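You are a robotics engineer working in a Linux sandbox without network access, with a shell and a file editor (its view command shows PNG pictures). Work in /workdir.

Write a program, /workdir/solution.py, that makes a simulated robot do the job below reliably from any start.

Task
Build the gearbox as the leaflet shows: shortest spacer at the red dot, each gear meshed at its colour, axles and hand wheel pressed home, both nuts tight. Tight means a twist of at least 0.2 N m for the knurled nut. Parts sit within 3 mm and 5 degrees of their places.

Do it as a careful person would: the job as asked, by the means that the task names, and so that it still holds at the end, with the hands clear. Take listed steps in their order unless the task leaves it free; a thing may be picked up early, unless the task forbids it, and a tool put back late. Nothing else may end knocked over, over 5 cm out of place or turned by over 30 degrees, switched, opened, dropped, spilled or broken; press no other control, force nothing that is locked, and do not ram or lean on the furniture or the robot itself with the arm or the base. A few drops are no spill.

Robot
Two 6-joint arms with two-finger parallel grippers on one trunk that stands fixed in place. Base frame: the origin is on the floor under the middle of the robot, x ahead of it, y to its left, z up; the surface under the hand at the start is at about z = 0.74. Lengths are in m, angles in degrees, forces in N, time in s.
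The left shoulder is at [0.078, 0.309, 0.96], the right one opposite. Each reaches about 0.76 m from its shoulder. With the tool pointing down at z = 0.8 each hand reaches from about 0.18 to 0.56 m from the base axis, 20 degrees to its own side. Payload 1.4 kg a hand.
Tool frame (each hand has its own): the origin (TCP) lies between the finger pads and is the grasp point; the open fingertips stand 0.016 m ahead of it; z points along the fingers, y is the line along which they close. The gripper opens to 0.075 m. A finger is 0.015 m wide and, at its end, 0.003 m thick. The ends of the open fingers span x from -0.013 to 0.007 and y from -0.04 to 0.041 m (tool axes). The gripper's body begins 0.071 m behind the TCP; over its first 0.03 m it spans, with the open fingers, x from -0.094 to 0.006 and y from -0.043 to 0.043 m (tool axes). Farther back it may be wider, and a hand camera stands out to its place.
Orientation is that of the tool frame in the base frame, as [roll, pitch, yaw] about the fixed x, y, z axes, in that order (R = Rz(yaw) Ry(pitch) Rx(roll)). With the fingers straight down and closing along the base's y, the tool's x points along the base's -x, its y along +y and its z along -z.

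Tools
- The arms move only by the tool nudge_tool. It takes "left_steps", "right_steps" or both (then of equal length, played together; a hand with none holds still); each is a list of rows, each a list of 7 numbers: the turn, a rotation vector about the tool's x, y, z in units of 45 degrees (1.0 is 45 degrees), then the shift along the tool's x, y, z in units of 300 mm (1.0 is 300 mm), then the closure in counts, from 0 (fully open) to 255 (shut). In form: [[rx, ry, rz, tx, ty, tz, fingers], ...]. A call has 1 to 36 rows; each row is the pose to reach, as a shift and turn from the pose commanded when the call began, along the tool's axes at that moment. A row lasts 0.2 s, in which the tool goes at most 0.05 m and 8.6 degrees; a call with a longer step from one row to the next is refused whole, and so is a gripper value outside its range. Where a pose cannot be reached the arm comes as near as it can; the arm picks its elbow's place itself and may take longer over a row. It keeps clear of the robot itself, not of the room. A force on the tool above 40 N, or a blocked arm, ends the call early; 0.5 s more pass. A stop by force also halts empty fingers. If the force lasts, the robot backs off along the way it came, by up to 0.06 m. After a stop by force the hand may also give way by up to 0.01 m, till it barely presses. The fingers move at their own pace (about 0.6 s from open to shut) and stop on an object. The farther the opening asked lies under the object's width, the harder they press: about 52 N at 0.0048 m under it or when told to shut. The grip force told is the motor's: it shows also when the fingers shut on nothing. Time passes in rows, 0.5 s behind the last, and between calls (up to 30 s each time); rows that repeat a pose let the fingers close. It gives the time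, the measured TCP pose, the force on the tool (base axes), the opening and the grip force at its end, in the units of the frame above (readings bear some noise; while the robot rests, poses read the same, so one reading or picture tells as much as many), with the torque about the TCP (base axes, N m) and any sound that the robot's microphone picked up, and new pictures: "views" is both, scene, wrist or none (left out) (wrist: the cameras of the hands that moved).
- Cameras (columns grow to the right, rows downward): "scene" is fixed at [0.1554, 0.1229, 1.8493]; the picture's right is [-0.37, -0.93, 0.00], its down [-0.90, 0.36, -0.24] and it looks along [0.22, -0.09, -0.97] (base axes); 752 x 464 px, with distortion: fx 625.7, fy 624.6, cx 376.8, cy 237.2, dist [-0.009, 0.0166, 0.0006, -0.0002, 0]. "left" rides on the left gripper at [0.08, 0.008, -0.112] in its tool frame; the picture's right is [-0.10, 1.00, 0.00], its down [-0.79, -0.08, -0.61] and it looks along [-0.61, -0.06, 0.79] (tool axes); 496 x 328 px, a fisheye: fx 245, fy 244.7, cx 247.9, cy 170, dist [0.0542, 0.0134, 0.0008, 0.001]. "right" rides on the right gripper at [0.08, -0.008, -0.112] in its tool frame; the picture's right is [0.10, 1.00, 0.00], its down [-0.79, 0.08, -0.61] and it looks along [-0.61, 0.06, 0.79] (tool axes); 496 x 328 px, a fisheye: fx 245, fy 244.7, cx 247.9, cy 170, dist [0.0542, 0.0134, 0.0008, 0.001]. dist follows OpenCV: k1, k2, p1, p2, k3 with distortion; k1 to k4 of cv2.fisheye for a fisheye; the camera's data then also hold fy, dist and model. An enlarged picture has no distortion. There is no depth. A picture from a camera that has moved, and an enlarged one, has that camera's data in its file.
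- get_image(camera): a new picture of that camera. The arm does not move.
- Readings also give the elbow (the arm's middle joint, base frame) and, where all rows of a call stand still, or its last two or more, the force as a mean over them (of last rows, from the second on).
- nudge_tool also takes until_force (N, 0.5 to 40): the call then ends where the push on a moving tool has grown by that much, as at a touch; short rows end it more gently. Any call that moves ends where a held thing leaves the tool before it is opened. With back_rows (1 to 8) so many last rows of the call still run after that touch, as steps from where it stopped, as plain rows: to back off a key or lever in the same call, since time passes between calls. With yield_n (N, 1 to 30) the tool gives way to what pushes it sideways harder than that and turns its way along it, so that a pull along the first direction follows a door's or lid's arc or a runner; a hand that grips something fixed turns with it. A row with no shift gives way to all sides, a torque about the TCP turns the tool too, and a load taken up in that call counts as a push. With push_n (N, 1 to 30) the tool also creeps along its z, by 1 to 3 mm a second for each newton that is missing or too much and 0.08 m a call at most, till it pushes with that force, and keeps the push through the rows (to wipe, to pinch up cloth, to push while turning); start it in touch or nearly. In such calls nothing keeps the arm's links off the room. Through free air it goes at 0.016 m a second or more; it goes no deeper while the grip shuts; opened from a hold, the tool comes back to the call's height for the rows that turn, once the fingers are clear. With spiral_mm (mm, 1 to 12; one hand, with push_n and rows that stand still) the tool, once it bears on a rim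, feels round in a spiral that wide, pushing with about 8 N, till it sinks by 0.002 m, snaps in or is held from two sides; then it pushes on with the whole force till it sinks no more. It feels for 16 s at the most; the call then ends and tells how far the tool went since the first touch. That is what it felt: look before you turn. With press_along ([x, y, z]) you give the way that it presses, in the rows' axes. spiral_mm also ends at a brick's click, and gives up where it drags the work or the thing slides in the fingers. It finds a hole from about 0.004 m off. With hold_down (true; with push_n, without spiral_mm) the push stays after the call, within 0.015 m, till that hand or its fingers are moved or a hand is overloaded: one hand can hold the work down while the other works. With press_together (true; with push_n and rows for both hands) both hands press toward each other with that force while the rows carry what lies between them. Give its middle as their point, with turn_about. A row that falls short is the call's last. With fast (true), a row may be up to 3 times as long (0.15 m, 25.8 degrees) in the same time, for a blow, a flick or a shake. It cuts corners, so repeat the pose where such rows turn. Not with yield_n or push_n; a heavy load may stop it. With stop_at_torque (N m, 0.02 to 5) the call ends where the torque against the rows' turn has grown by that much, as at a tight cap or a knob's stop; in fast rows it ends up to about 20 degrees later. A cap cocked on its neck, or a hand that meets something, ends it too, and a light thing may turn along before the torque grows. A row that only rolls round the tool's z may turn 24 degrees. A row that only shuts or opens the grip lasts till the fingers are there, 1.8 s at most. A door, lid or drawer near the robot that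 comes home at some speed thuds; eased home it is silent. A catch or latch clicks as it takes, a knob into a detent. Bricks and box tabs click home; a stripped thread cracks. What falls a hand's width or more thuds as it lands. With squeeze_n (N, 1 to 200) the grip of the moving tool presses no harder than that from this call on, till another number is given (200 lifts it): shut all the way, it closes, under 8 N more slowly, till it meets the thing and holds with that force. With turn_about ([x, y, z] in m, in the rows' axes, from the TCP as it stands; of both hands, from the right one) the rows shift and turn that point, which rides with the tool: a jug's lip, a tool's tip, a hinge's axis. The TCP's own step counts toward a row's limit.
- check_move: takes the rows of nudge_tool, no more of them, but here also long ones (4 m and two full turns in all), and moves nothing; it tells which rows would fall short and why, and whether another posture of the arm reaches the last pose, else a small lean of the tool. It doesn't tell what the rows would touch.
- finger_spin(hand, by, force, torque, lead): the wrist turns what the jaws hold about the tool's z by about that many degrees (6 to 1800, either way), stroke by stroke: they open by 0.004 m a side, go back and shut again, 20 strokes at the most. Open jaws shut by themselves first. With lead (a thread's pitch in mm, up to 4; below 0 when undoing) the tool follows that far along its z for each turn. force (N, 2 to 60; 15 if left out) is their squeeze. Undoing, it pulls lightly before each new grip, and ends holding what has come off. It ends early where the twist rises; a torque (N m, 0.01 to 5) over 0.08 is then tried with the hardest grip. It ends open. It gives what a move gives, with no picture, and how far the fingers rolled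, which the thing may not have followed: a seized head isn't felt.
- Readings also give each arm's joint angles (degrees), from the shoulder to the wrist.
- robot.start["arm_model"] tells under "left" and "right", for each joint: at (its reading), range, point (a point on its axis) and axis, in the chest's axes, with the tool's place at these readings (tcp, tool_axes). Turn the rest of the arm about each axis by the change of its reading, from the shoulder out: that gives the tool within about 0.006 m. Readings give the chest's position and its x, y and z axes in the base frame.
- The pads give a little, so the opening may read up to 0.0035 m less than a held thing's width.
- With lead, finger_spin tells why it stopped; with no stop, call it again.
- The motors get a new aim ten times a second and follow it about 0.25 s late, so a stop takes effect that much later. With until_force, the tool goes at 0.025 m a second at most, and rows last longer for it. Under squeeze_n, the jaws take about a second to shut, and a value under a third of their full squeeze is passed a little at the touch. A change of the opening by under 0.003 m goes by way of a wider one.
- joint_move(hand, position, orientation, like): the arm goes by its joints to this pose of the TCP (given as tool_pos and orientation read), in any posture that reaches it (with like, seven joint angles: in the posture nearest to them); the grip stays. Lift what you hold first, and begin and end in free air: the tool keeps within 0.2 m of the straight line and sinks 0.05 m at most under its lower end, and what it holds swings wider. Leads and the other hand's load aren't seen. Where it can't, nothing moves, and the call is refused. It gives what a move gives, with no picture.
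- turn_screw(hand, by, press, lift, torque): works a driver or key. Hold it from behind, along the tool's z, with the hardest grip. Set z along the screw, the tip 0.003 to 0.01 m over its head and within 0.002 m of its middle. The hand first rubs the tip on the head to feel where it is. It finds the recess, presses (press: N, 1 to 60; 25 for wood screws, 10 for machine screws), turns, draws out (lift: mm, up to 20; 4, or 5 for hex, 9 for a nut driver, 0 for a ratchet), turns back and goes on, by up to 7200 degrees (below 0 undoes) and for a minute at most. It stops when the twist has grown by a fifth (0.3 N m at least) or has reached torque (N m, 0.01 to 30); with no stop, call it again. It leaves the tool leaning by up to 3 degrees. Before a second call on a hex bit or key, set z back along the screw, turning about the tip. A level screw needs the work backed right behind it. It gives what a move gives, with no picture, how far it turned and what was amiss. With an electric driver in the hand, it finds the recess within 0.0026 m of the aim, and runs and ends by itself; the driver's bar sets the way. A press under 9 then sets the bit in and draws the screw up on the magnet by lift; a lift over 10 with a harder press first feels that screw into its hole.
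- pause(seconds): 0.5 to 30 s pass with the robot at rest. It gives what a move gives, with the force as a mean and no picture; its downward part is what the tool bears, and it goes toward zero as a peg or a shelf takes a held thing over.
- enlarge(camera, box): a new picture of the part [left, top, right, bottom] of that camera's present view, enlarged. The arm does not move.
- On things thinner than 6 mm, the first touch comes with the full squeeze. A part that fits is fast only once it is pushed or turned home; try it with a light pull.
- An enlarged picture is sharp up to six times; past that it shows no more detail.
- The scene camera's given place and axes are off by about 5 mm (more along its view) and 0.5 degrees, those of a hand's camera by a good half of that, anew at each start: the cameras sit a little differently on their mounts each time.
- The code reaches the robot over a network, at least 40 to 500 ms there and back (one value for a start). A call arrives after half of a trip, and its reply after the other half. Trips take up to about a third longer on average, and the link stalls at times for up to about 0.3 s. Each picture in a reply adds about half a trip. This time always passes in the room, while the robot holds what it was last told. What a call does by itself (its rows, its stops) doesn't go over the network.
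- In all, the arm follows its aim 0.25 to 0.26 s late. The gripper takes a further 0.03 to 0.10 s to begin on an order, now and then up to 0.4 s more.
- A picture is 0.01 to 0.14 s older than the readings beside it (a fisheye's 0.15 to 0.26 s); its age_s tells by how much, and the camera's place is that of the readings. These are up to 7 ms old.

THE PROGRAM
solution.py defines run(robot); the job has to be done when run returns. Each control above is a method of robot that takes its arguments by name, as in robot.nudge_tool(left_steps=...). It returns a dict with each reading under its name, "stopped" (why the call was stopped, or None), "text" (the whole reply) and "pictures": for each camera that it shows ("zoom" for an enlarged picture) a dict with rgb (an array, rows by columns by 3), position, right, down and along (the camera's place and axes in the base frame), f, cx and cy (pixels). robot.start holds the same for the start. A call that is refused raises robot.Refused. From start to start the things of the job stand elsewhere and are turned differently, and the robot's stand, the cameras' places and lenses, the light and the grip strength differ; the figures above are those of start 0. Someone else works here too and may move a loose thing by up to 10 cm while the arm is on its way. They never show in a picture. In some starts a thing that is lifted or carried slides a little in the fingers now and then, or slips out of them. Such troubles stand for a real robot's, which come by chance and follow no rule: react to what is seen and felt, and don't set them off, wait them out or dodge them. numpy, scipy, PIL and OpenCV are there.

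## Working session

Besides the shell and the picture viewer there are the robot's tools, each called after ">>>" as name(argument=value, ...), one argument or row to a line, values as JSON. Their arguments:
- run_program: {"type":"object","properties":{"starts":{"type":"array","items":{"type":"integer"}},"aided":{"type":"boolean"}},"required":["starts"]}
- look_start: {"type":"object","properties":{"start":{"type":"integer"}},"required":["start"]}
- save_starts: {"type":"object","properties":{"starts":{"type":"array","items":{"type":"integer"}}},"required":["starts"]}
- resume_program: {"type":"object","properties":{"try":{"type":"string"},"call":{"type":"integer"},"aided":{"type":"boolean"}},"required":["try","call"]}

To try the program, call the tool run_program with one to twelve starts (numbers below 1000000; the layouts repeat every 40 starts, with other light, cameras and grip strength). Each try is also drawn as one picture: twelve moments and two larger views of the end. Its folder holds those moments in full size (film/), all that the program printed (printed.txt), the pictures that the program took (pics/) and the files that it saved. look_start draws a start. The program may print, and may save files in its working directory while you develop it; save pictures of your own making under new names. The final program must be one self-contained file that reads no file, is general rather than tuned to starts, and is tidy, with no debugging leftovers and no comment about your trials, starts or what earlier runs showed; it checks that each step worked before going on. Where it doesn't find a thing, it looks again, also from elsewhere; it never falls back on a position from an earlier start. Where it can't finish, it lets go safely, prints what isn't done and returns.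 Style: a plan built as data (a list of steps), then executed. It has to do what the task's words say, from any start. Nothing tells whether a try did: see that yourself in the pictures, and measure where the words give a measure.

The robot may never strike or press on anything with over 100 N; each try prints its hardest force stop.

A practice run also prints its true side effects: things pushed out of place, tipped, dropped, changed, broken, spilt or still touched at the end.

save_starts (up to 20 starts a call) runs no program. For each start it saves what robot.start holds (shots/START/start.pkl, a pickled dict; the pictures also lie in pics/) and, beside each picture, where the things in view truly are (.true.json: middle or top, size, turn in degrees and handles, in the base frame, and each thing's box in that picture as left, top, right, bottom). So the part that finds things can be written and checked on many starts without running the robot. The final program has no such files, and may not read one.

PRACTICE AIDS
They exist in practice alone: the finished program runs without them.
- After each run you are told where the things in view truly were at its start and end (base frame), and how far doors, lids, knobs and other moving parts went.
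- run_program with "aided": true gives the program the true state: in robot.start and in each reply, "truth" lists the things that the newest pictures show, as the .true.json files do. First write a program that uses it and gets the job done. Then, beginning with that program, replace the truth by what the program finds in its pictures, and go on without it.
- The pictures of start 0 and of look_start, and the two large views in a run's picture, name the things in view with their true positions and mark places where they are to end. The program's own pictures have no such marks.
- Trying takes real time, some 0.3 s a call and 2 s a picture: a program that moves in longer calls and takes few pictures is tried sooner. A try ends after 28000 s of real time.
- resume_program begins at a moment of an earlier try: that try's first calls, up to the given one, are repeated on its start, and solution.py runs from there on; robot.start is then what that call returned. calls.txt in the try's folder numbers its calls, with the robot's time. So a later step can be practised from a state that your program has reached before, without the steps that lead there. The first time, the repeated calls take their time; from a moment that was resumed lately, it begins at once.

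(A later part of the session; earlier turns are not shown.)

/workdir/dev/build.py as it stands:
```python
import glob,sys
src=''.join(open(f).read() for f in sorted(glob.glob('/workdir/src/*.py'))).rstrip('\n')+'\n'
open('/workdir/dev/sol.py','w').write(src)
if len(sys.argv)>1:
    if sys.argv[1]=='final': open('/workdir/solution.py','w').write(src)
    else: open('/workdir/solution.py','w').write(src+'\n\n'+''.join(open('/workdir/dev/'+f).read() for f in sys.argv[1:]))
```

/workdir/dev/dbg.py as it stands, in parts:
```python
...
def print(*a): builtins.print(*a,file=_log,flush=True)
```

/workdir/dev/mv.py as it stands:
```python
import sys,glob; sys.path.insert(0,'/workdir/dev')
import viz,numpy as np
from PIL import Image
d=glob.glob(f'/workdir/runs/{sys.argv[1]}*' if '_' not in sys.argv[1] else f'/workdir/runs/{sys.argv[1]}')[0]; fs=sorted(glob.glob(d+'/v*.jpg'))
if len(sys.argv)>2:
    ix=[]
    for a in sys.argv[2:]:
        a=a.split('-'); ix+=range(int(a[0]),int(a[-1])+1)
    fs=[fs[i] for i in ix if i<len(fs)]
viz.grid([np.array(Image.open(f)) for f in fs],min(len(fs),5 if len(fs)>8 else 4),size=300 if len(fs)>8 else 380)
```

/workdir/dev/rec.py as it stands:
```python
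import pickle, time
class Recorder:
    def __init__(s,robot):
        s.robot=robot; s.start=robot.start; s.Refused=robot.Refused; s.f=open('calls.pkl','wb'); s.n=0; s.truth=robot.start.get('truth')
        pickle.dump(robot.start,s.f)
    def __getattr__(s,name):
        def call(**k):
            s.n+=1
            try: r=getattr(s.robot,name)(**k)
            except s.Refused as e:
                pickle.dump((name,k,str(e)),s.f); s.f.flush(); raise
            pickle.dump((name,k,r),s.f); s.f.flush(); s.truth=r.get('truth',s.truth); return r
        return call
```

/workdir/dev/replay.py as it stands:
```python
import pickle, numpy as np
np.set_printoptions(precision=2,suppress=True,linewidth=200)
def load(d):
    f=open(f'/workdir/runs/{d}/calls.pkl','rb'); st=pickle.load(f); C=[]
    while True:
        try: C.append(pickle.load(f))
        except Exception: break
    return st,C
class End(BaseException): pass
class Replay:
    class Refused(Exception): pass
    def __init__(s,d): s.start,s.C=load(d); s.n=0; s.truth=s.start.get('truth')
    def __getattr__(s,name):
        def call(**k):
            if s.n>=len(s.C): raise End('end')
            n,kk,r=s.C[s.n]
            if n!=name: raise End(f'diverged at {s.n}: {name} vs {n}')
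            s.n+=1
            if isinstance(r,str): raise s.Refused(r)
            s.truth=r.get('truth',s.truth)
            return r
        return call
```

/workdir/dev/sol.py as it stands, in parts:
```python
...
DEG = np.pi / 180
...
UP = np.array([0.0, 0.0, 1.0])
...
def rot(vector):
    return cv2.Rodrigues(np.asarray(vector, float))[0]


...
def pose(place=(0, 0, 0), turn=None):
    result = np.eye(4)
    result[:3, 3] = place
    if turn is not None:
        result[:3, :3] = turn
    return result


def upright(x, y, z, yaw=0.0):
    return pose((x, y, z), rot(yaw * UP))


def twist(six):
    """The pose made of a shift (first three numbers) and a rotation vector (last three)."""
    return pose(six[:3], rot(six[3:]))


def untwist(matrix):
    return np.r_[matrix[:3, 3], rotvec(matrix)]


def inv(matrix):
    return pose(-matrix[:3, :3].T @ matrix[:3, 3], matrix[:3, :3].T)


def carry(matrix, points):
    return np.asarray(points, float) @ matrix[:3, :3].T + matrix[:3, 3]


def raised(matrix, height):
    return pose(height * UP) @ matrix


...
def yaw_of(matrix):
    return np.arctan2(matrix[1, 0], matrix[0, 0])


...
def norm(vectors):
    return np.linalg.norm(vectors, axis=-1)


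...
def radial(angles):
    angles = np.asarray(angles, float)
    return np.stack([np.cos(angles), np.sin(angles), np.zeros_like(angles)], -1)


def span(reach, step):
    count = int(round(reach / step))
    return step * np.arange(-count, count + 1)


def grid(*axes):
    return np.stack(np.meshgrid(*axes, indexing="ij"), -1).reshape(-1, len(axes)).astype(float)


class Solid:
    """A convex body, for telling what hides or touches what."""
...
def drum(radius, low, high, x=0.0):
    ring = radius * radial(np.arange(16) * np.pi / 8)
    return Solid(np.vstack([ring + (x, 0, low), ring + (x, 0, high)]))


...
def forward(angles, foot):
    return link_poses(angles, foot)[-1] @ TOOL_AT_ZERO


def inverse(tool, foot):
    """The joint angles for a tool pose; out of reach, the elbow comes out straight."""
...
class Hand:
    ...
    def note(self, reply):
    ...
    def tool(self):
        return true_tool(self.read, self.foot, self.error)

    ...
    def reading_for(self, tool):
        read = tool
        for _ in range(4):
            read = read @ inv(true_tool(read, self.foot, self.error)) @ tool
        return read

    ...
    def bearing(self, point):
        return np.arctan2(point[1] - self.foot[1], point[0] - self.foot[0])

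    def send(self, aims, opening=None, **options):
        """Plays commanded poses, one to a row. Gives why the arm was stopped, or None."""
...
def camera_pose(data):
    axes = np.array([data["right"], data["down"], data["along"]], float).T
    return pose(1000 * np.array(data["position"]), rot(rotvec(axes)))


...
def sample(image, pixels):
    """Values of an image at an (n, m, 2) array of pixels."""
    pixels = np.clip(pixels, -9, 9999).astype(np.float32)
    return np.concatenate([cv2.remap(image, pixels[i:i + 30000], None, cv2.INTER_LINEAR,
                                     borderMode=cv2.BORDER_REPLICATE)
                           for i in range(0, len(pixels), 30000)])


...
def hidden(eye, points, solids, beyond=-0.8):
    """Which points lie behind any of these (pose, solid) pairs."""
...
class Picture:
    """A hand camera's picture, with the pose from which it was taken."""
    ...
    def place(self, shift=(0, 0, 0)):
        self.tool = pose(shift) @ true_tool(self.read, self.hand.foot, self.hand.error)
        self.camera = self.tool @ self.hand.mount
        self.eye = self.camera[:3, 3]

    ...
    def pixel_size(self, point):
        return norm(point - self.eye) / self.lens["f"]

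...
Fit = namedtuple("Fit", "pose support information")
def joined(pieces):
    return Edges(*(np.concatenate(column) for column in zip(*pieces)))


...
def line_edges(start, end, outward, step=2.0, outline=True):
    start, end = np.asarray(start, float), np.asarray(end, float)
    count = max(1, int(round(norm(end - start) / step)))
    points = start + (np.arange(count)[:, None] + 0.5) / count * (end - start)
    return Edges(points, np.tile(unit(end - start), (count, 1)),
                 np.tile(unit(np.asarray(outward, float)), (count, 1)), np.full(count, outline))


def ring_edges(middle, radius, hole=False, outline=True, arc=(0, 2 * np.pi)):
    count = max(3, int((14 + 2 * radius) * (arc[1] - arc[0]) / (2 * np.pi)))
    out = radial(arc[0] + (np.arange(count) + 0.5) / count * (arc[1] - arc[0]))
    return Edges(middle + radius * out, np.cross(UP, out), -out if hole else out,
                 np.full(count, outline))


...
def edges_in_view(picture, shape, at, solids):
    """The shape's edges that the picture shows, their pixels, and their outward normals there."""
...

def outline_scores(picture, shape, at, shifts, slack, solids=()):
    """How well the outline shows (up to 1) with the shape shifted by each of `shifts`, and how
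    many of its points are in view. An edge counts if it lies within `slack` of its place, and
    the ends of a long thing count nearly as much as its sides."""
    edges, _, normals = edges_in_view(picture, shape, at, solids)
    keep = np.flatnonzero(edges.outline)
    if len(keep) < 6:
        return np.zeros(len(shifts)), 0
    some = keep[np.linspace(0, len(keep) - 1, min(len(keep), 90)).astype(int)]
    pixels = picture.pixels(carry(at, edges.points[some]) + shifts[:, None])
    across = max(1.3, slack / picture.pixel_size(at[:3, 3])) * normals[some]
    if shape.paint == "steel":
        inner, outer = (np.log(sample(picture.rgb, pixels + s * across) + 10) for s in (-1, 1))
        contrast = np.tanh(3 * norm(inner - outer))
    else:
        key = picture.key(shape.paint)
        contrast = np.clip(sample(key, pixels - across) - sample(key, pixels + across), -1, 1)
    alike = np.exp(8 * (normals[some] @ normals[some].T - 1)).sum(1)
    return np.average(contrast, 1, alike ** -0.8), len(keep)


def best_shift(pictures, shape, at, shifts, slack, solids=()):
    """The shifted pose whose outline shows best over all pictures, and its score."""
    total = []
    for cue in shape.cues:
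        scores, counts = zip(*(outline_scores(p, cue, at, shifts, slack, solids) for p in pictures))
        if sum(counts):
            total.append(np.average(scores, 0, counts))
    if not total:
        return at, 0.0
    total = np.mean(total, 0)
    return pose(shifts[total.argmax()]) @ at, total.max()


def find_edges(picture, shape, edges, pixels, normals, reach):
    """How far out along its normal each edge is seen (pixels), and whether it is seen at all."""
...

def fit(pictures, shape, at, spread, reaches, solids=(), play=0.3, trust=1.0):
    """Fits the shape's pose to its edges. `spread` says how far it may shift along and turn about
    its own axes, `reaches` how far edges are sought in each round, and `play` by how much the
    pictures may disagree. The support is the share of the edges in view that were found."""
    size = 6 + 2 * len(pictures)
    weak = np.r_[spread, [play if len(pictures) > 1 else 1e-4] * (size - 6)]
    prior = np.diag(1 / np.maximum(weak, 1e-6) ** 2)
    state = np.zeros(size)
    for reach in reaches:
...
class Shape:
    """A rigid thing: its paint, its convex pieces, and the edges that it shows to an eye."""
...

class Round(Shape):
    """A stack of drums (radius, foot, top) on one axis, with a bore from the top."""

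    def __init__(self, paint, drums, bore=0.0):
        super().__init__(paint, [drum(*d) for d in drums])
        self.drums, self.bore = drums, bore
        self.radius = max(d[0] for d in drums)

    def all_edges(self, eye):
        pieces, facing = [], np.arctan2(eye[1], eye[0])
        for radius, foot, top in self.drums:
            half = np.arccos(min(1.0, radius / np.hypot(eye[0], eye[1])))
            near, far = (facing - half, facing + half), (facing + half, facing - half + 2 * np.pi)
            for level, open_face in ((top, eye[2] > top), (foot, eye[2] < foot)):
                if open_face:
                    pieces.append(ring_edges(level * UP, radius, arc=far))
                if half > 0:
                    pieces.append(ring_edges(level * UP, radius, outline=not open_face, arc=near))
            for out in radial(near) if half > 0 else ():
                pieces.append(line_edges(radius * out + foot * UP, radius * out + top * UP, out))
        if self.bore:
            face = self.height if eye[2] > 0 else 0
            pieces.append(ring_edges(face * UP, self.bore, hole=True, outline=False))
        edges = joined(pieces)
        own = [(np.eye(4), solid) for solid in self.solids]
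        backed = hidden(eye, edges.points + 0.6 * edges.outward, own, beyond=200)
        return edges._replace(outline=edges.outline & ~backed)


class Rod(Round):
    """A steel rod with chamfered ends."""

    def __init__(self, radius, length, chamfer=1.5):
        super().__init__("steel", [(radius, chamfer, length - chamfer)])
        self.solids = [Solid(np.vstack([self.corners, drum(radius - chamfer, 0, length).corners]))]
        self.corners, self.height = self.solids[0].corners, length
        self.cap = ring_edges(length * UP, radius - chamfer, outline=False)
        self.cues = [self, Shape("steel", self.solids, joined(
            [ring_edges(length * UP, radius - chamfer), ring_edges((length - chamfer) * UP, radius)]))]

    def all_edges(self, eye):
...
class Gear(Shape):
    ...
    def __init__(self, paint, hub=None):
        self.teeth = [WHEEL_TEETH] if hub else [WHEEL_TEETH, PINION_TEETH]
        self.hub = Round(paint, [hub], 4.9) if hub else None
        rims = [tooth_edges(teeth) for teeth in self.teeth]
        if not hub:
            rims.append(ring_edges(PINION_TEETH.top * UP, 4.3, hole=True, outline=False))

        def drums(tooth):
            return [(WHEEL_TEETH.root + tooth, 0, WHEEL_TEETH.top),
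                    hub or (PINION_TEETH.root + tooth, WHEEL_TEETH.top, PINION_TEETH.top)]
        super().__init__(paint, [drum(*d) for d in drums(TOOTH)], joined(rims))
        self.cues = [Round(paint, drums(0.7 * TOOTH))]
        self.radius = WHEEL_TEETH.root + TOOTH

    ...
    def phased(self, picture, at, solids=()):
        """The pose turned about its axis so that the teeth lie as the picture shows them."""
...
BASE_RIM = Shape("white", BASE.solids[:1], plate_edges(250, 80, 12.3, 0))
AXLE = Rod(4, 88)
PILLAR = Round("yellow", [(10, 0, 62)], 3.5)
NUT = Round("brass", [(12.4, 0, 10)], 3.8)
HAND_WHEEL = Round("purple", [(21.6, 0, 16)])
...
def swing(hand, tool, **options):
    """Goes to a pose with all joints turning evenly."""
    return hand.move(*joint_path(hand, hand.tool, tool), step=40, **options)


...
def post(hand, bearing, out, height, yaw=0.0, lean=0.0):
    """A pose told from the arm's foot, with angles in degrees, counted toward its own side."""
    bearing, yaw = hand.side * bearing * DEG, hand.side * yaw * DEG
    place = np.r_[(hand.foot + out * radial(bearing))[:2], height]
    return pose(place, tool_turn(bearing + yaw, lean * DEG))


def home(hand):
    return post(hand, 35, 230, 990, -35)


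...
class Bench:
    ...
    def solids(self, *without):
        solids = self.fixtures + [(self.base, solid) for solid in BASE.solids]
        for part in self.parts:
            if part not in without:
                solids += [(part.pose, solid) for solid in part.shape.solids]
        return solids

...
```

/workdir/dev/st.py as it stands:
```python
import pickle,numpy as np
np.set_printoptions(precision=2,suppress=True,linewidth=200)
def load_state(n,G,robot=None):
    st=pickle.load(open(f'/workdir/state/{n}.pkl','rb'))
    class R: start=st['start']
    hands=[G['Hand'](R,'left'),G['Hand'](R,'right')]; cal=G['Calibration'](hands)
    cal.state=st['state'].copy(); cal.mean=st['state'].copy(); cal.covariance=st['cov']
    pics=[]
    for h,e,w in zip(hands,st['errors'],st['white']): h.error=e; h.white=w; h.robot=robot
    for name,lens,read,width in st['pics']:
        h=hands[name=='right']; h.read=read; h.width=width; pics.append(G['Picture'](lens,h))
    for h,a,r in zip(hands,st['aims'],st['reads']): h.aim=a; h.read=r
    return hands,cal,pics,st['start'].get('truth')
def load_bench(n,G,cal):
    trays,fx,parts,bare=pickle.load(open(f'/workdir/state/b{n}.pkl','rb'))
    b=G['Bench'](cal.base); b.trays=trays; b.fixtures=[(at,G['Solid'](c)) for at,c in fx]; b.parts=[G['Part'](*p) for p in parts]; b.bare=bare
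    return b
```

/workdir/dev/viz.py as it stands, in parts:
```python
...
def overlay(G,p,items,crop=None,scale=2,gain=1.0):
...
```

>>> resume_program(
  try="015_start0",
  call=221,
  aided=true,
)

```text
start 0: the program ran to its end; ended at 342 s after 9 calls; force stops 0; side effects: gearbox spacer0 is still touched; picture: runs/017_start0/film.png
truly, at the start (base frame, m): gearbox base middle [0.424, 0.061, 0.792], turned 174.0 degrees; shortest spacer middle [0.383, 0.295, 0.75], turned 178.0 degrees; red gearbox gear middle [0.346, -0.237, 0.755], turned -90.0 degrees; short spacer middle [0.314, 0.5, 0.752], turned 44.0 degrees; blue gearbox gear middle [0.377, -0.406, 0.751], turned 102.0 degrees; long spacer middle [0.41, 0.215, 0.762], turned -141.0 degrees; green gearbox gear middle [0.346, -0.157, 0.755], turned -90.0 degrees; longest spacer middle [0.454, 0.383, 0.768], turned 7.0 degrees; orange gearbox gear middle [0.421, -0.232, 0.761], turned -90.0 degrees; gearbox pillar middle [0.62, -0.204, 0.771], turned 31.0 degrees; gearbox pillar middle [0.565, -0.028, 0.771], turned -160.0 degrees; gearbox bridge middle [0.329, 0.322, 0.759], turned -92.0 degrees; steel axle middle [0.487, 0.396, 0.788], turned -92.0 degrees; steel axle middle [0.485, 0.342, 0.788], turned -92.0 degrees; steel axle middle [0.483, 0.287, 0.788], turned -92.0 degrees; steel axle middle [0.481, 0.232, 0.788], turned -92.0 degrees
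truly, at the end (base frame, m): gearbox base middle [0.424, 0.061, 0.792], turned 174.0 degrees; shortest spacer middle [0.478, 0.057, 0.84], turned 178.0 degrees; red gearbox gear middle [0.346, -0.237, 0.755], turned -90.0 degrees; short spacer middle [0.314, 0.5, 0.752], turned 44.0 degrees; long spacer middle [0.409, 0.215, 0.762], turned -141.0 degrees; green gearbox gear middle [0.346, -0.157, 0.755], turned -90.0 degrees; longest spacer middle [0.454, 0.383, 0.768], turned 7.0 degrees; orange gearbox gear middle [0.421, -0.232, 0.761], turned -90.0 degrees; gearbox pillar middle [0.62, -0.204, 0.771], turned 31.0 degrees; gearbox pillar middle [0.565, -0.028, 0.771], turned -160.0 degrees; gearbox bridge middle [0.329, 0.322, 0.759], turned -92.0 degrees; steel axle middle [0.444, 0.059, 0.794], turned -133.0 degrees; steel axle middle [0.364, 0.068, 0.79], turned -123.0 degrees; steel axle middle [0.404, 0.063, 0.79], turned -142.0 degrees; steel axle middle [0.483, 0.056, 0.79], turned -105.0 degrees; knurled nut middle [0.462, -0.152, 0.75], turned 46.0 degrees
```

```bash
cd /workdir; cat runs/017_start0/log.txt; python3 dev/mv.py 017; tail -9 runs/017_start0/calls.txt
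```

```text
(np.float64(119.99999999999999), np.float64(59.99999999999999), np.float64(861.6473487929034))
first 3 [474.36  51.64 853.     1.   159.74   0.28] [ 0.63 -0.52  1.  ] ([0.48, 0.055], [0.834, 0.846], 1)
None []
push 6 [474.79  51.18 852.39   0.98 159.65   0.2 ] [ 0.11 -0.17  2.33] ([0.481, 0.054], [0.834, 0.846], 1)
None ['the left tool went since the first touch: [-0.0033, 0.0029, -0.0007]'] 341.2
spiral 9 [471.85  57.38 851.43  -0.54 156.12  -2.26] [0.28 0.   5.24] ([0.478, 0.057], [0.833, 0.846], 5)
222 322.6 s nudge_tool
223 322.7 s enlarge
224 322.9 s enlarge
225 324.1 s nudge_tool
226 324.2 s enlarge
227 324.4 s enlarge
228 341.2 s nudge_tool
229 341.3 s enlarge
230 341.4 s enlarge
```

View /tmp/a.png

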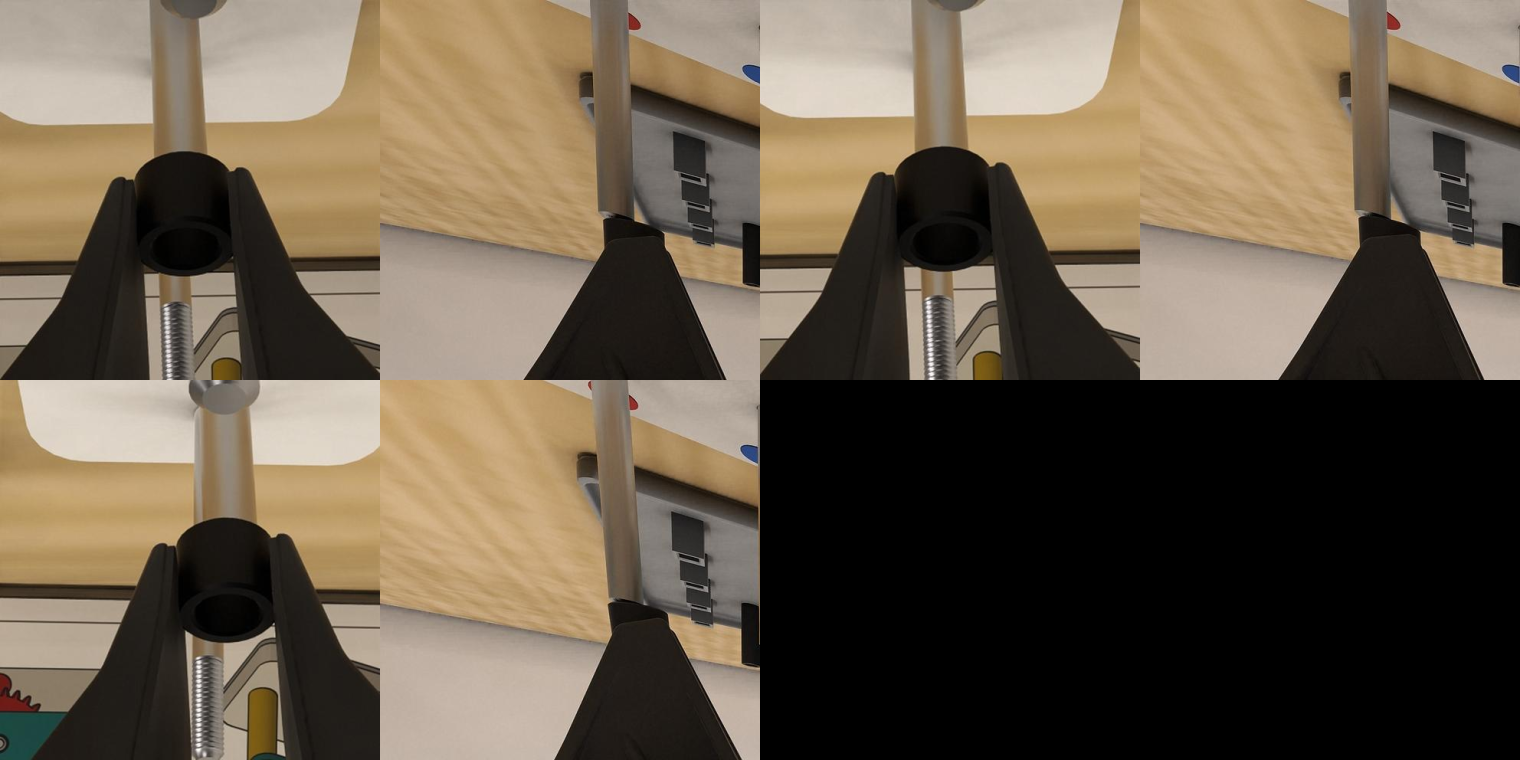

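```bash
cd /workdir; cat > dev/trk.py <<'E'
import sys,pickle; sys.path.insert(0,'/workdir/dev')
from sol import *
from st import load_state
from replay import load
hands,cal,pics,truth=load_state(0,globals()); h=hands[0]
st,C=load(sys.argv[1]); aim=h.aim; q0=None
for i,(n,k,r) in enumerate(C):
    if n=='nudge_tool' and 'left_steps' in k:
        a0=aim; row=np.array(k['left_steps'][-1]); aim=aim@twist(np.r_[row[3:6]*300,row[:3]*45*DEG])
        h.note(r); a=h.read
        if i+1<len(C) and C[i+1][0]=='enlarge' and C[i+1][1]['camera']=='left': a=camera_pose(C[i+1][2]['pictures']['zoom'])@inv(h.read_mount)
        q=inverse(a,h.foot)/DEG; qa=inverse(aim,h.foot)/DEG
        if int(sys.argv[2])<=i+1<=int(sys.argv[3]): print(i+1,len(k['left_steps']),'cmd',qa-inverse(a0,h.foot)/DEG,'got',q-q0,'err',q-qa)
        q0=q
E
python3 dev/trk.py 015_start0 60 82; cat dev/x_joint.py
```

```text
62 3 cmd [ 0.    0.42  0.99 -1.62 -0.03  0.38] got [ 0.17  0.49  0.92 -1.83 -0.19 -0.07] err [ 0.04 -0.47  0.26  0.33  0.03 -0.01]
65 2 cmd [ 0.07  0.85 -0.87  0.    0.    0.  ] got [ 0.05  0.95 -0.7  -0.02 -0.01 -0.01] err [ 0.01 -0.37  0.42  0.31  0.02 -0.02]
67 2 cmd [ 0.06 -0.1  -0.17 -0.   -0.   -0.  ] got [-0.03  0.19 -0.84  0.07  0.07  0.03] err [-0.07 -0.07 -0.24  0.38  0.08  0.01]
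69 2 cmd [ 0.07 -0.27  0.61 -0.    0.    0.  ] got [ 0.13 -0.15  1.02 -0.18 -0.01 -0.05] err [-0.01  0.05  0.17  0.21  0.07 -0.04]
71 2 cmd [-0.03 -0.29 -0.25  0.   -0.   -0.  ] got [-0.07 -0.15 -0.5   0.1  -0.    0.02] err [-0.05  0.19 -0.07  0.3   0.07 -0.02]
73 2 cmd [-0.02 -0.09  0.15 -0.    0.    0.  ] got [ 0.   -0.01 -0.01  0.02 -0.   -0.  ] err [-0.03  0.28 -0.24  0.32  0.07 -0.02]
75 2 cmd [-0.02 -0.06  0.16 -0.    0.   -0.  ] got [-0.   -0.39  0.55  0.    0.1  -0.03] err [-0.02 -0.05  0.15  0.33  0.16 -0.04]
76 9 cmd [ 0.    1.19  0.   -0.    0.    0.  ] got [ 0.15  0.83  0.03 -0.49 -0.2   0.02] err [ 0.13 -0.41  0.18 -0.17 -0.04 -0.03]
77 5 cmd [ 0.01 -0.14  1.85 -2.7  -0.06  0.  ] got [ 0.   -0.03  1.87 -2.52 -0.2  -0.05] err [ 0.13 -0.3   0.2   0.01 -0.18 -0.08]
78 6 cmd [-0.01  0.6   0.56 -1.17  0.    0.01] got [-0.11  0.3   0.41 -0.72  0.03  0.1 ] err [ 0.03 -0.6   0.05  0.46 -0.16  0.02]
79 7 cmd [-0.01  0.84  0.7  -1.54  0.    0.01] got [ 0.03  0.75  0.27 -0.84  0.07  0.05] err [ 0.07 -0.69 -0.38  1.16 -0.09  0.06]
80 6 cmd [-0.01  0.66  0.49 -1.15  0.    0.01] got [-0.03  0.09  0.22 -0.4  -0.04 -0.06] err [ 0.05 -1.25 -0.65  1.91 -0.14 -0.01]
81 1 cmd [ 0.02 -1.12 -0.87  1.99 -0.01 -0.02] got [-0.06 -0.33 -0.01  0.06 -0.08 -0.02] err [-0.03 -0.46  0.21 -0.02 -0.22 -0.01]
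82 1 cmd [0. 0. 0. 0. 0. 0.] got [-0.    0.05 -0.01  0.05  0.05  0.09] err [-0.03 -0.42  0.2   0.02 -0.16  0.08]
def run(robot):
    robot=Recorder(robot)
    hands,cal,pics,truth=load_state(0,globals(),robot); h=hands[0]
    t=post(h,-20,450,880,0,15); swing(h,raised(t,30)); h.move(t,step=3)
    def watch(tag,n):
        q=inverse(h.aim,h.foot); t0=h.reply['time']; E=[]
        for i in range(n):
            h.look(h.tool[None,:3,3]); E.append((inverse(h.read,h.foot)-q)/DEG)
            if i: robot.pause(seconds=.5*i)
        print(tag,' | '.join(' '.join('%.0f'%(100*v) for v in col) for col in np.array(E).T))
    watch('arrive',7)
    for j in (0,1,2,3,4):
        for d in (1,.3,-.3,-1):
            q=inverse(h.aim,h.foot); q[j]+=d*DEG; h.send([forward(q,h.foot)]); watch(f'J{j+1} {d}',5)
    h.aim_known=False; t0=robot.pause(seconds=.5)['time']; h.take_aim(); print(h.reply['time']-t0,extra(h.reply)); watch('jm',5)
```

```bash
cd /workdir
cat > dev/x_rep.py <<'E'
def run(robot):
    robot=Recorder(robot); R=np.random.default_rng(1)
    hands,cal,pics,truth=load_state(0,globals(),robot)
    for h,(be,out,lean) in zip(hands,((-10,480,20),(-10,370,0))):
        t0=post(h,be,out,880,0,lean); swing(h,raised(t0,30)); B=rot(-h.bearing(t0[:3,3])*UP)
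        for tag in 'ABCDEFG':
            E=[];Q=[]
            for i in range(8):
                a=h.reading_for(pose(R.uniform(-2,2,3))@t0); q=inverse(a,h.foot)
                zs={'A':[12,12,0],'B':[12,12,8,4,0],'C':[12,12,10,8,6,4,2,0],'D':[24,24,16,8,0],'G':[5,5,0]}.get(tag)
                if zs: aims=[raised(a,z) for z in zs]
                elif tag=='E': aims=[forward(q+s*DEG*np.array([.5,1,-1,1,1,0]),h.foot) for s in (1,-.9,.8,-.7,.6,-.5,.4,-.3,.2,0)]
                else: aims=[forward(q+s*DEG*np.array([.7,-1,1,-1,1,0]),h.foot) for s in (1,1,0)]
                h.send(aims); E.append(B@(h.read[:3,3]-a[:3,3])); Q.append((inverse(h.read,h.foot)-q)/DEG)
            print(h.name,tag,np.mean(E,0),np.std(E,0),np.mean(Q,0),np.std(Q,0))
        swing(h,home(h))
E
python3 dev/build.py rec.py st.py dbg.py x_rep.py
```

```text
(no output)
```

>>> resume_program(
  try="008_start0",
  call=97,
)

```text
start 0: the program ran to its end; ended at 352 s after 116 calls; force stops 0; side effects: none; picture: runs/018_start0/film.png
truly, at the start (base frame, m): gearbox base middle [0.424, 0.061, 0.792], turned 174.0 degrees; shortest spacer middle [0.383, 0.295, 0.75], turned 178.0 degrees; red gearbox gear middle [0.346, -0.237, 0.755], turned -90.0 degrees; short spacer middle [0.314, 0.5, 0.752], turned 44.0 degrees; blue gearbox gear middle [0.377, -0.406, 0.751], turned 102.0 degrees; long spacer middle [0.41, 0.215, 0.762], turned -141.0 degrees; green gearbox gear middle [0.346, -0.157, 0.755], turned -90.0 degrees; longest spacer middle [0.454, 0.383, 0.768], turned 7.0 degrees; orange gearbox gear middle [0.421, -0.232, 0.761], turned -90.0 degrees; gearbox pillar middle [0.62, -0.204, 0.771], turned 31.0 degrees; gearbox pillar middle [0.565, -0.028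, 0.771], turned -160.0 degrees; gearbox bridge middle [0.329, 0.322, 0.759], turned -92.0 degrees; steel axle middle [0.487, 0.396, 0.788], turned -92.0 degrees; steel axle middle [0.485, 0.342, 0.788], turned -92.0 degrees; steel axle middle [0.483, 0.287, 0.788], turned -92.0 degrees; steel axle middle [0.481, 0.232, 0.788], turned -92.0 degrees
truly, at the end (base frame, m): gearbox base middle [0.424, 0.061, 0.792], turned 174.0 degrees; shortest spacer middle [0.383, 0.295, 0.75], turned 178.0 degrees; red gearbox gear middle [0.346, -0.237, 0.755], turned -90.0 degrees; short spacer middle [0.314, 0.5, 0.752], turned 44.0 degrees; blue gearbox gear middle [0.377, -0.406, 0.751], turned 102.0 degrees; long spacer middle [0.41, 0.215, 0.762], turned -141.0 degrees; green gearbox gear middle [0.346, -0.157, 0.755], turned -90.0 degrees; longest spacer middle [0.454, 0.383, 0.768], turned 7.0 degrees; orange gearbox gear middle [0.421, -0.232, 0.761], turned -90.0 degrees; gearbox pillar middle [0.62, -0.204, 0.771], turned 31.0 degrees; gearbox pillar middle [0.565, -0.028, 0.771], turned -160.0 degrees; gearbox bridge middle [0.329, 0.322, 0.759], turned -92.0 degrees; steel axle middle [0.487, 0.396, 0.788], turned -92.0 degrees; steel axle middle [0.485, 0.342, 0.788], turned -92.0 degrees; steel axle middle [0.483, 0.287, 0.788], turned -92.0 degrees; steel axle middle [0.481, 0.232, 0.788], turned -92.0 degrees
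```

```bash
cd /workdir; cat runs/018_start0/log.txt
```

```text
left A [-0.98 -0.02  0.89] [0.66 0.73 1.09] [ 0.05 -0.17  0.07  0.2  -0.22 -0.26] [0.09 0.1  0.29 0.18 0.06 0.1 ]
left B [-1.04 -0.49  1.21] [0.62 0.26 0.82] [ 0.03 -0.18  0.02  0.29 -0.26 -0.09] [0.03 0.21 0.22 0.12 0.03 0.08]
left C [-0.95 -0.56  1.65] [0.58 0.31 0.52] [ 0.02 -0.15 -0.12  0.42 -0.24 -0.02] [0.04 0.13 0.28 0.16 0.05 0.15]
left D [-0.91 -0.66  2.03] [0.79 0.85 0.49] [ 0.   -0.27 -0.    0.31 -0.24 -0.02] [0.11 0.17 0.37 0.19 0.05 0.13]
left E [-0.1  -0.01  0.01] [0.69 0.49 0.82] [ 0.   -0.07  0.13 -0.1  -0.01 -0.04] [0.06 0.17 0.24 0.21 0.04 0.07]
left F [-0.11  1.48  0.57] [0.51 0.54 0.76] [ 0.07 -0.33  0.46 -0.39  0.29 -0.1 ] [0.08 0.2  0.31 0.2  0.15 0.07]
left G [-1.18  0.45  0.7 ] [0.79 0.41 0.82] [-0.04 -0.14  0.07  0.25  0.28  0.04] [0.05 0.13 0.26 0.15 0.03 0.1 ]
right A [-0.58  0.46  1.61] [0.67 0.64 0.57] [-0.03 -0.48  0.35 -0.14  0.18 -0.15] [0.09 0.21 0.29 0.23 0.04 0.21]
right B [-0.29  0.3   1.05] [0.78 0.55 0.5 ] [-0.06 -0.18  0.04  0.08  0.27  0.08] [0.08 0.13 0.26 0.13 0.   0.11]
right C [-0.46  0.02  1.22] [0.41 0.34 0.63] [-0.07 -0.21  0.04  0.12  0.19  0.13] [0.05 0.09 0.24 0.2  0.03 0.12]
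right D [-0.68 -0.08  1.14] [0.92 0.63 0.63] [-0.08 -0.33  0.24 -0.02  0.18  0.16] [0.1  0.19 0.35 0.21 0.   0.11]
right E [-0.86 -0.04 -0.7 ] [0.77 0.21 0.8 ] [-0.01 -0.14  0.39 -0.24  0.02  0.04] [0.04 0.12 0.25 0.16 0.05 0.07]
right F [0.63 1.35 0.93] [0.57 0.44 0.46] [ 0.14 -0.3   0.2  -0.31  0.13 -0.07] [0.09 0.2  0.34 0.26 0.1  0.12]
right G [-0.55  0.77  0.91] [0.48 0.49 0.57] [ 0.03 -0.43  0.43 -0.27  0.18 -0.1 ] [0.06 0.11 0.16 0.09 0.   0.16]
```

```bash
cd /workdir; cat > /tmp/j.py <<'E'
import sys,pickle; sys.path.insert(0,'/workdir/dev')
from sol import *
from st import load_state
from replay import load
hands,cal,pics,truth=load_state(0,globals()); h=hands[0]; aim0=h.aim
for run,lo,hi in (('018_start0',10,34),('015_start0',62,76)):
  st,C=load(run); aim=aim0; A=[];J=[];Q=[];N=[]
  for i,(n,k,r) in enumerate(C):
    if n=='nudge_tool' and 'left_steps' in k:
        row=np.array(k['left_steps'][-1]); aim=aim@twist(np.r_[row[3:6]*300,row[:3]*45*DEG]); h.note(r)
        A.append(inverse(aim,h.foot)/DEG); Q.append(inverse(h.read,h.foot)/DEG); J.append(np.delete(r['left_joint angles'],2)); N.append(i+1)
  A,J,Q,N=map(np.array,(A,J,Q,N)); s=np.sign([np.corrcoef(J[:,j],Q[:,j])[0,1] for j in range(6)]); o=(Q-s*J).mean(0); print(s,o,(Q-s*J).std(0))
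  for n,a,j in zip(N,A,J):
    if lo<=n<=hi: print(n,s*j+o-a)
print(st['arm_model']['left']['at'] if 'arm_model' in st else None)
E
python3 /tmp/j.py
```

```text
[-1.  1.  1.  1.  1.  1.] [ -0.     0.   -89.99 -89.99 -90.    -0.  ] [0.03 0.05 0.08 0.07 0.04 0.05]
10 [-0.03 -0.01 -0.02  0.2  -0.21 -0.03]
11 [-0.    0.16 -0.37  0.48 -0.31 -0.24]
12 [-0.   -0.14  0.13  0.08 -0.31 -0.24]
13 [-0.06 -0.08 -0.15  0.41 -0.23  0.01]
14 [ 0.04 -0.4   0.25  0.32 -0.26 -0.09]
15 [-0.02 -0.25  0.03  0.29 -0.24 -0.03]
16 [ 0.02 -0.46  0.37  0.27 -0.29 -0.17]
17 [ 0.11 -0.35  0.09  0.23 -0.25 -0.06]
18 [-0.01 -0.33  0.11  0.29 -0.21  0.05]
19 [-0.06 -0.38  0.51  0.15 -0.29 -0.08]
20 [-0.06 -0.08 -0.48  0.73 -0.23 -0.18]
21 [ 0.01 -0.28  0.11  0.25 -0.18  0.23]
22 [ 0.07 -0.21 -0.05  0.33 -0.23 -0.21]
23 [ 0.04  0.03 -0.46  0.5  -0.19  0.2 ]
24 [ 0.07 -0.11 -0.14  0.42 -0.24  0.08]
25 [ 0.04 -0.02 -0.28  0.47 -0.29 -0.09]
26 [-0.08 -0.38  0.29  0.07 -0.15  0.03]
27 [-0.13 -0.1  -0.4   0.57 -0.14  0.08]
28 [-0.19  0.08 -0.62  0.52 -0.18  0.23]
29 [ 0.01 -0.21 -0.12  0.4  -0.22  0.14]
30 [ 0.2  -0.55  0.65  0.08 -0.31 -0.14]
31 [ 0.1  -0.28 -0.08  0.32 -0.28 -0.05]
32 [ 0.05 -0.24  0.17  0.15 -0.2  -0.1 ]
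33 [-0.03 -0.32 -0.05  0.44 -0.2  -0.11]
34 [ 0.08  0.04 -0.02  0.25 -0.04  0.06]
[-1.  1.  1.  1.  1.  1.] [ -0.    -0.   -89.99 -90.01 -89.98   0.  ] [0.03 0.05 0.07 0.06 0.04 0.04]
62 [ 0.08 -0.43  0.24  0.35  0.08  0.01]
65 [ 0.01 -0.38  0.41  0.35  0.08  0.01]
67 [-0.04 -0.08 -0.22  0.35  0.08  0.01]
69 [-0.01 -0.01  0.27  0.15  0.08  0.01]
71 [-0.09  0.19 -0.08  0.35  0.18  0.01]
73 [-0.07  0.28 -0.23  0.35  0.08  0.01]
75 [ 0.05 -0.06  0.11  0.25  0.08  0.01]
76 [ 0.15 -0.45  0.21 -0.15 -0.12  0.01]
[-27.97, 4.82, 0.0, 103.48, 71.42, 90.51, -27.56]
```

```bash
cd /workdir
python3 dev/mv.py 015 0 1 2 4 10-13 15 18-21 23 30; cp /tmp/a.png /tmp/b.png
```

```text
(no output)
```

View /tmp/b.png

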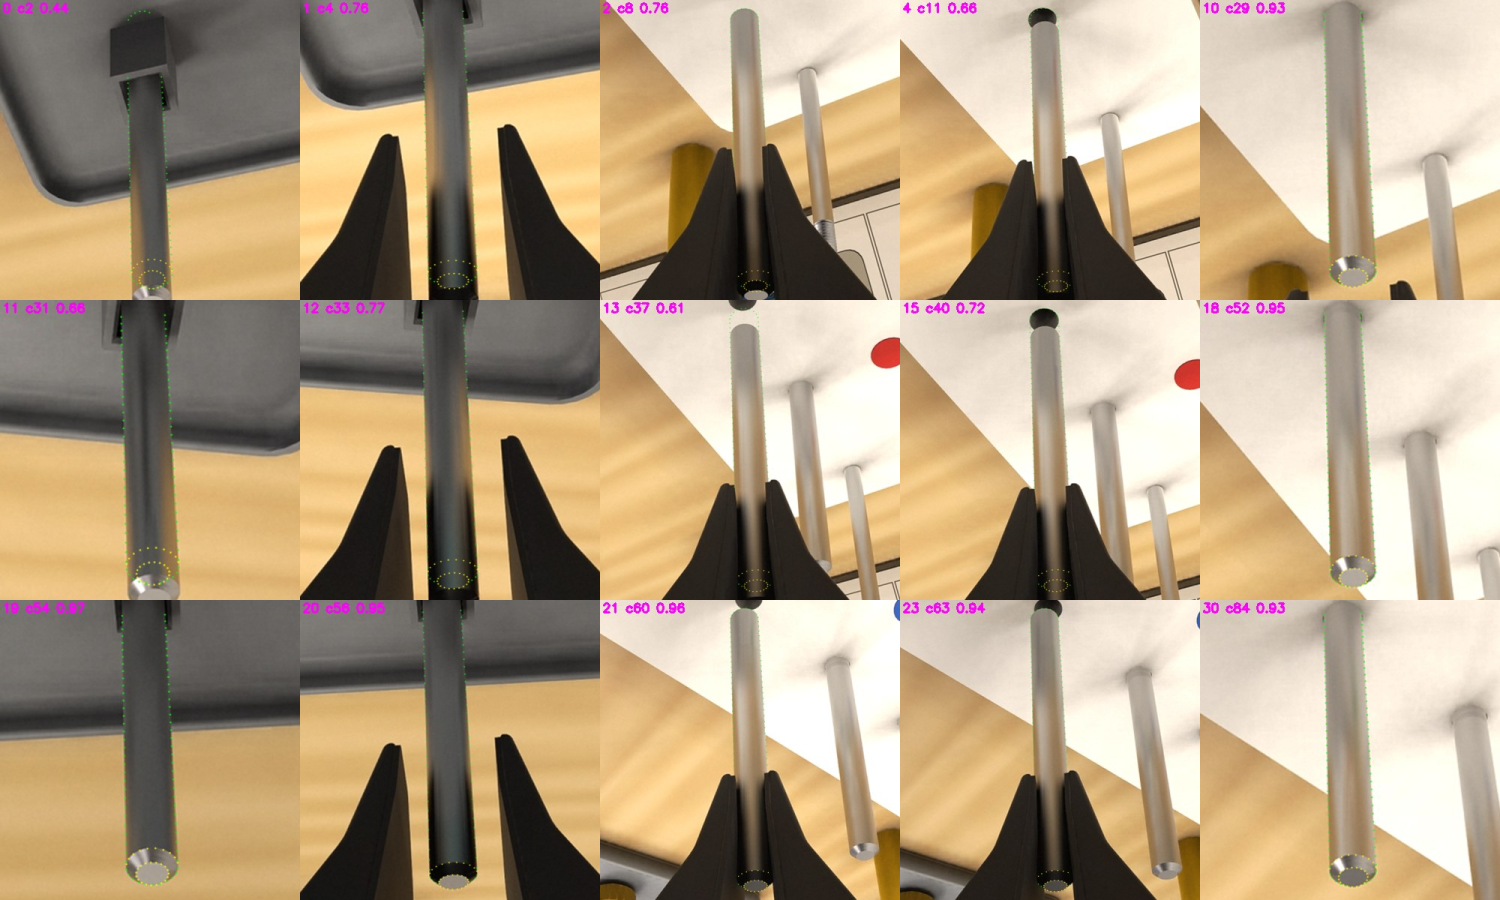

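```bash
cd /workdir; python3 - <<'E'
import re
p='src/30_vision.py'; s=open(p).read()
s=s.replace('''def outline_scores(picture, shape, at, shifts, slack, solids=()):
    """How well the outline shows (up to 1) with the shape shifted by each of `shifts`, and how
    many of its points are in view. An edge counts if it lies within `slack` of its place, and
    the ends of a long thing count nearly as much as its sides."""''','''def edge_weights(normals):
    """Weights by which the ends of a long thing count nearly as much as its sides."""
    weights = np.exp(8 * (normals @ normals.T - 1)).sum(1) ** -0.8
    return weights / weights.mean()


def outline_scores(picture, shape, at, shifts, slack, solids=()):
    """How well the outline shows (up to 1) with the shape shifted by each of `shifts`, and how
    many of its points are in view. An edge counts if it lies within `slack` of its place."""''')
s=s.replace('''        inner, outer = (np.log(sample(picture.rgb, pixels + s * across) + 10) for s in (-1, 1))
        contrast = np.tanh(3 * norm(inner - outer))
''','''        inner, outer, before, after = (np.log(sample(picture.rgb, pixels + s * way) + 10)
                                       for way in (across, across[:, ::-1] * (1, -1)) for s in (-1, 1))
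        contrast = np.tanh(3 * norm(inner - outer)) - 0.7 * np.tanh(3 * norm(before - after))
''')
s=s.replace('''    alike = np.exp(8 * (normals[some] @ normals[some].T - 1)).sum(1)
    return np.average(contrast, 1, alike ** -0.8), len(keep)


def best_shift(pictures, shape, at, shifts, slack, solids=()):
    """The shifted pose whose outline shows best over all pictures, and its score."""
    total = []''','''    return np.average(contrast, 1, edge_weights(normals[some])), len(keep)


def shift_scores(pictures, shape, at, shifts, slack, solids=()):
    total = []''')
s=s.replace('''    if not total:
        return at, 0.0
    total = np.mean(total, 0)
    return pose(shifts[total.argmax()]) @ at, total.max()
''','''    return np.mean(total, 0) if total else np.zeros(len(shifts))


def best_shift(pictures, shape, at, shifts, slack, solids=()):
    """The shifted pose whose outline shows best over all pictures, and its score."""
    scores = shift_scores(pictures, shape, at, shifts, slack, solids)
    return pose(shifts[scores.argmax()]) @ at, scores.max()
''')
a=s.index('def fit(')
s=s[:a]+'''def fit(pictures, shape, at, spread, reaches, solids=(), start=None, trust=1.0):
    """Fits the shape's pose to its edges, beginning at `start`. `spread` says how far from `at` it
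    may lie, along and about its own axes, and `reaches` how far edges are sought in each round.
    The support is the share of the edges in view that were found."""
    size = 6 + 2 * len(pictures)
    weak = np.r_[spread, [0.3 if len(pictures) > 1 else 1e-4] * (size - 6)]
    prior = np.diag(1 / np.maximum(weak, 1e-6) ** 2)
    state = np.zeros(size)
    if start is not None:
        state[:6] = untwist(inv(at) @ start)
    for reach in reaches:
        now, columns, total = at @ twist(state[:6]), [], 0
        for i, picture in enumerate(pictures):
            edges, pixels, normals = edges_in_view(picture, shape, now, solids)
            if len(pixels) < 4:
                continue
            grain, own = picture.pixel_size(now[:3, 3]), slice(6 + 2 * i, 8 + 2 * i)
            width = max(2.0, reach / grain)
            miss, seen = find_edges(picture, shape, edges, pixels + state[own] / grain, normals, width)
            row = np.zeros((len(pixels), size))
            row[:, own] = normals / grain
            for j, nudge in enumerate(1e-4 * np.eye(6)):
                moved = picture.pixels(carry(at @ twist(state[:6] + nudge), edges.points))
                row[:, j] = ((moved - pixels) * normals).sum(1) / 1e-4
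            columns.append((row[seen], miss[seen], np.full(seen.sum(), width / 4),
                            edge_weights(normals)[seen]))
            total += len(pixels)
        if total < 10:
            return Fit(at, 0.0, np.zeros((6, 6)))
        rows, misses, grains, shares = (np.concatenate(column) for column in zip(*columns))
        change = np.zeros(size)
        for soft in (4, 2, 1.5, 1, 1, 1):
            weights = trust / ((soft * grains) ** 2 + (misses - rows @ change) ** 2)
            information = rows.T @ (weights[:, None] * rows)
            change = np.linalg.solve(information + prior, rows.T @ (weights * misses) - prior @ state)
        state += change
    support = shares[np.abs(misses - rows @ change) < 2 * grains].sum() / total
    return Fit(at @ twist(state[:6]), support, information[:6, :6])


'''
open(p,'w').write(s)
E
cat > src/75_hands.py <<'E'
# ---------------------------------------------------------------- measuring from near by

LEVEL = np.eye(3)[:2]


def refine(picture, shape, at, start, spread, solids):
    for reaches in ((1.2, 0.8), (0.5, 0.35, 0.35)):
        if isinstance(shape, Gear):
            start = shape.phased(picture, start, solids)
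            at = at @ upright(0, 0, 0, yaw_of(inv(at) @ start))
        found = fit([picture], shape, at, spread, reaches, solids, start, trust=0.2)
        start = found.pose
    return found


def locate(picture, shape, at, ways, reach, spread, solids):
    """Fits a shape that is expected within `reach` of this pose, along one or two ways."""
    step = max(0.5, reach / 25)
    shifts = grid(*[span(reach, step)] * len(ways)) @ ways
    scores = shift_scores([picture], shape, at, shifts, 3 if isinstance(shape, Gear) else step + 0.1, solids)
    fits = []
    while len(fits) < 3 and all(found.support < 0.88 for found in fits):
        best = shifts[scores.argmax()]
        scores[norm(shifts - best) < 2] = -1
        fits.append(refine(picture, shape, at, pose(best) @ at, spread, solids))
    return max(fits, key=lambda found: found.support)


E
python3 dev/build.py; cat > /tmp/t.py <<'E'
import sys,pickle,time; sys.path.insert(0,'/workdir/dev')
from sol import *
import viz
from st import *
from replay import load
hands,cal,pics,truth=load_state(0,globals()); h=hands[0]; b=load_bench(0,globals(),cal)
st,C=load('015_start0'); ims=[]
for c in (2,4,31,33,54,56,86,88,111,113):
    h.note(C[c-2][2]); d=C[c-1][2]['pictures']['zoom']; h.read=camera_pose(d)@inv(h.read_mount); p=Picture(d,h)
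    part=min(b.parts,key=lambda q:norm(q.pose[:2,3]-h.tool[:2,3])); t=time.time()
    f=locate(p,part.shape,part.pose,LEVEL,12,(6,6,1.5,.005,.005,0),b.solids(part)); print(c,part.name,round(f.support,2),f.pose[:3,3],f.pose[:3,3]-part.pose[:3,3],round(time.time()-t,1))
    ims.append(viz.overlay(globals(),p,[(part.shape,f.pose,b.solids(part))],40))
viz.grid(ims,5,size=300)
E
python3 /tmp/t.py
```

```text
2 axle 0.95 [483.28 228.91 744.05] [ 6.46 -3.    0.05] 0.1
4 axle 0.93 [483.58 227.72 743.6 ] [ 6.76 -4.19 -0.4 ] 0.1
31 axle 0.95 [491.84 392.93 744.17] [6.75 1.18 0.17] 0.1
33 axle 0.92 [491.49 392.66 744.04] [6.4  0.91 0.04] 0.1
54 axle 0.97 [486.27 283.21 744.25] [ 4.02 -0.65  0.25] 0.1
56 axle 0.93 [486.16 283.18 743.73] [ 3.91 -0.67 -0.27] 0.1
86 axle 0.93 [488.48 338.36 744.05] [5.82 0.56 0.05] 0.1
88 axle 0.93 [489.08 337.99 743.78] [ 6.42  0.19 -0.22] 0.1
111 12 mm spacer 0.62 [385.95 292.3  742.48] [ 1.45 -1.7  -1.52] 0.1
113 12 mm spacer 0.6 [386.52 293.08 743.37] [ 2.02 -0.92 -0.63] 0.1
```

```bash
cd /workdir; python3 - <<'E'
p='src/40_shapes.py'; s=open(p).read()
a=s.index('class Round'); b=s.index('Teeth = ')
s=s[:a]+'''class Round(Shape):
    """A stack of drums (radius, foot, top) on one axis, with circles (radius, height) on top."""

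    def __init__(self, paint, drums, circles=(), chamfer=0.0):
        self.drums = [(radius, foot + chamfer, top - chamfer) for radius, foot, top in drums]
        super().__init__(paint, [Solid(np.vstack([drum(*d).corners, drum(r - chamfer, *z).corners]))
                                 for d, (r, *z) in zip(self.drums, drums)])
        self.circles, self.radius = circles, max(d[0] for d in drums)

    def all_edges(self, eye):
        pieces = [ring_edges(height * UP, radius, outline=False) for radius, height in self.circles]
        facing = np.arctan2(eye[1], eye[0])
        for radius, foot, top in self.drums:
            half = np.arccos(min(1.0, radius / np.hypot(eye[0], eye[1])))
            near, far = (facing - half, facing + half), (facing + half, facing - half + 2 * np.pi)
            for level, open_face in ((top, eye[2] > top), (foot, eye[2] < foot)):
                if open_face:
                    pieces.append(ring_edges(level * UP, radius, arc=far))
                if half > 0:
                    pieces.append(ring_edges(level * UP, radius, outline=not open_face, arc=near))
            for out in radial(near) if half > 0 else ():
                pieces.append(line_edges(radius * out + foot * UP, radius * out + top * UP, out))
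        edges = joined(pieces)
        own = [(np.eye(4), solid) for solid in self.solids]
        backed = hidden(eye, edges.points + 0.6 * edges.outward, own, beyond=200)
        return edges._replace(outline=edges.outline & ~backed)


class Rod(Round):
    """A steel rod with chamfered ends. It is sought by its cap as much as by its sides."""

    def __init__(self, radius, length, chamfer):
        super().__init__("steel", [(radius, 0, length)], [(radius - chamfer, length)], chamfer)
        self.cues = [self, Shape("steel", self.solids, joined(
            [ring_edges(length * UP, radius - chamfer), ring_edges((length - chamfer) * UP, radius)]))]


def spacer(length):
    return Round("black", [(7, 0, length)], [(6.5, length), (4.4, length - 0.5)], 0.5)


'''+s[b:]
s=s.replace('Round(paint, [hub], 4.9)','Round(paint, [hub], [(4.9, hub[2])])').replace('Rod(4, 88)','Rod(4, 88, 1.5)').replace('[(10, 0, 62)], 3.5)','[(10, 0, 62)], [(3.5, 62)])').replace('[(12.4, 0, 10)], 3.8)','[(12.4, 0, 10)], [(3.8, 10)])')
open(p,'w').write(s)
import re
p='src/45_parts.py'; s=open(p).read()
s=re.sub(r'Round\("black", \[\(7, 0, (\d+)\)\], 4.9\)',r'spacer(\1)',s); open(p,'w').write(s)
E
python3 dev/build.py; cat > /tmp/t.py <<'E'
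import sys,pickle,time; sys.path.insert(0,'/workdir/dev')
from sol import *
import viz
from st import *
from replay import load
hands,cal,pics,truth=load_state(0,globals()); h=hands[0]; b=load_bench(0,globals(),cal)
st,C=load('015_start0'); ims=[]; part=[p for p in b.parts if p.name[:2]=='12'][0]
for c in (111,113,117):
    h.note(C[c-2][2]); d=C[c-1][2]['pictures']['zoom']; h.read=camera_pose(d)@inv(h.read_mount); p=Picture(d,h)
    if c==117: part.pose=h.tool@g
    f=locate(p,part.shape,part.pose,LEVEL,12,(6,6,1.5,.005,.005,0),b.solids(part)); print(c,part.name,round(f.support,2),f.pose[:3,3],f.pose[:3,3]-part.pose[:3,3]); g=inv(h.tool)@f.pose
    p.lens=dict(d,rgb=255*np.sqrt(d['rgb']/140.))
    ims.append(viz.overlay(globals(),p,[(part.shape,f.pose,b.solids(part))],40,scale=3))
viz.grid(ims,3,size=520)
E
python3 /tmp/t.py
```

```text
111 12 mm spacer 0.91 [385.58 292.33 743.35] [ 1.08 -1.67 -0.65]
113 12 mm spacer 0.93 [386.24 293.09 743.79] [ 1.74 -0.91 -0.21]
117 12 mm spacer 0.87 [486.33  53.13 845.81] [-0.71 -0.65  0.31]
```

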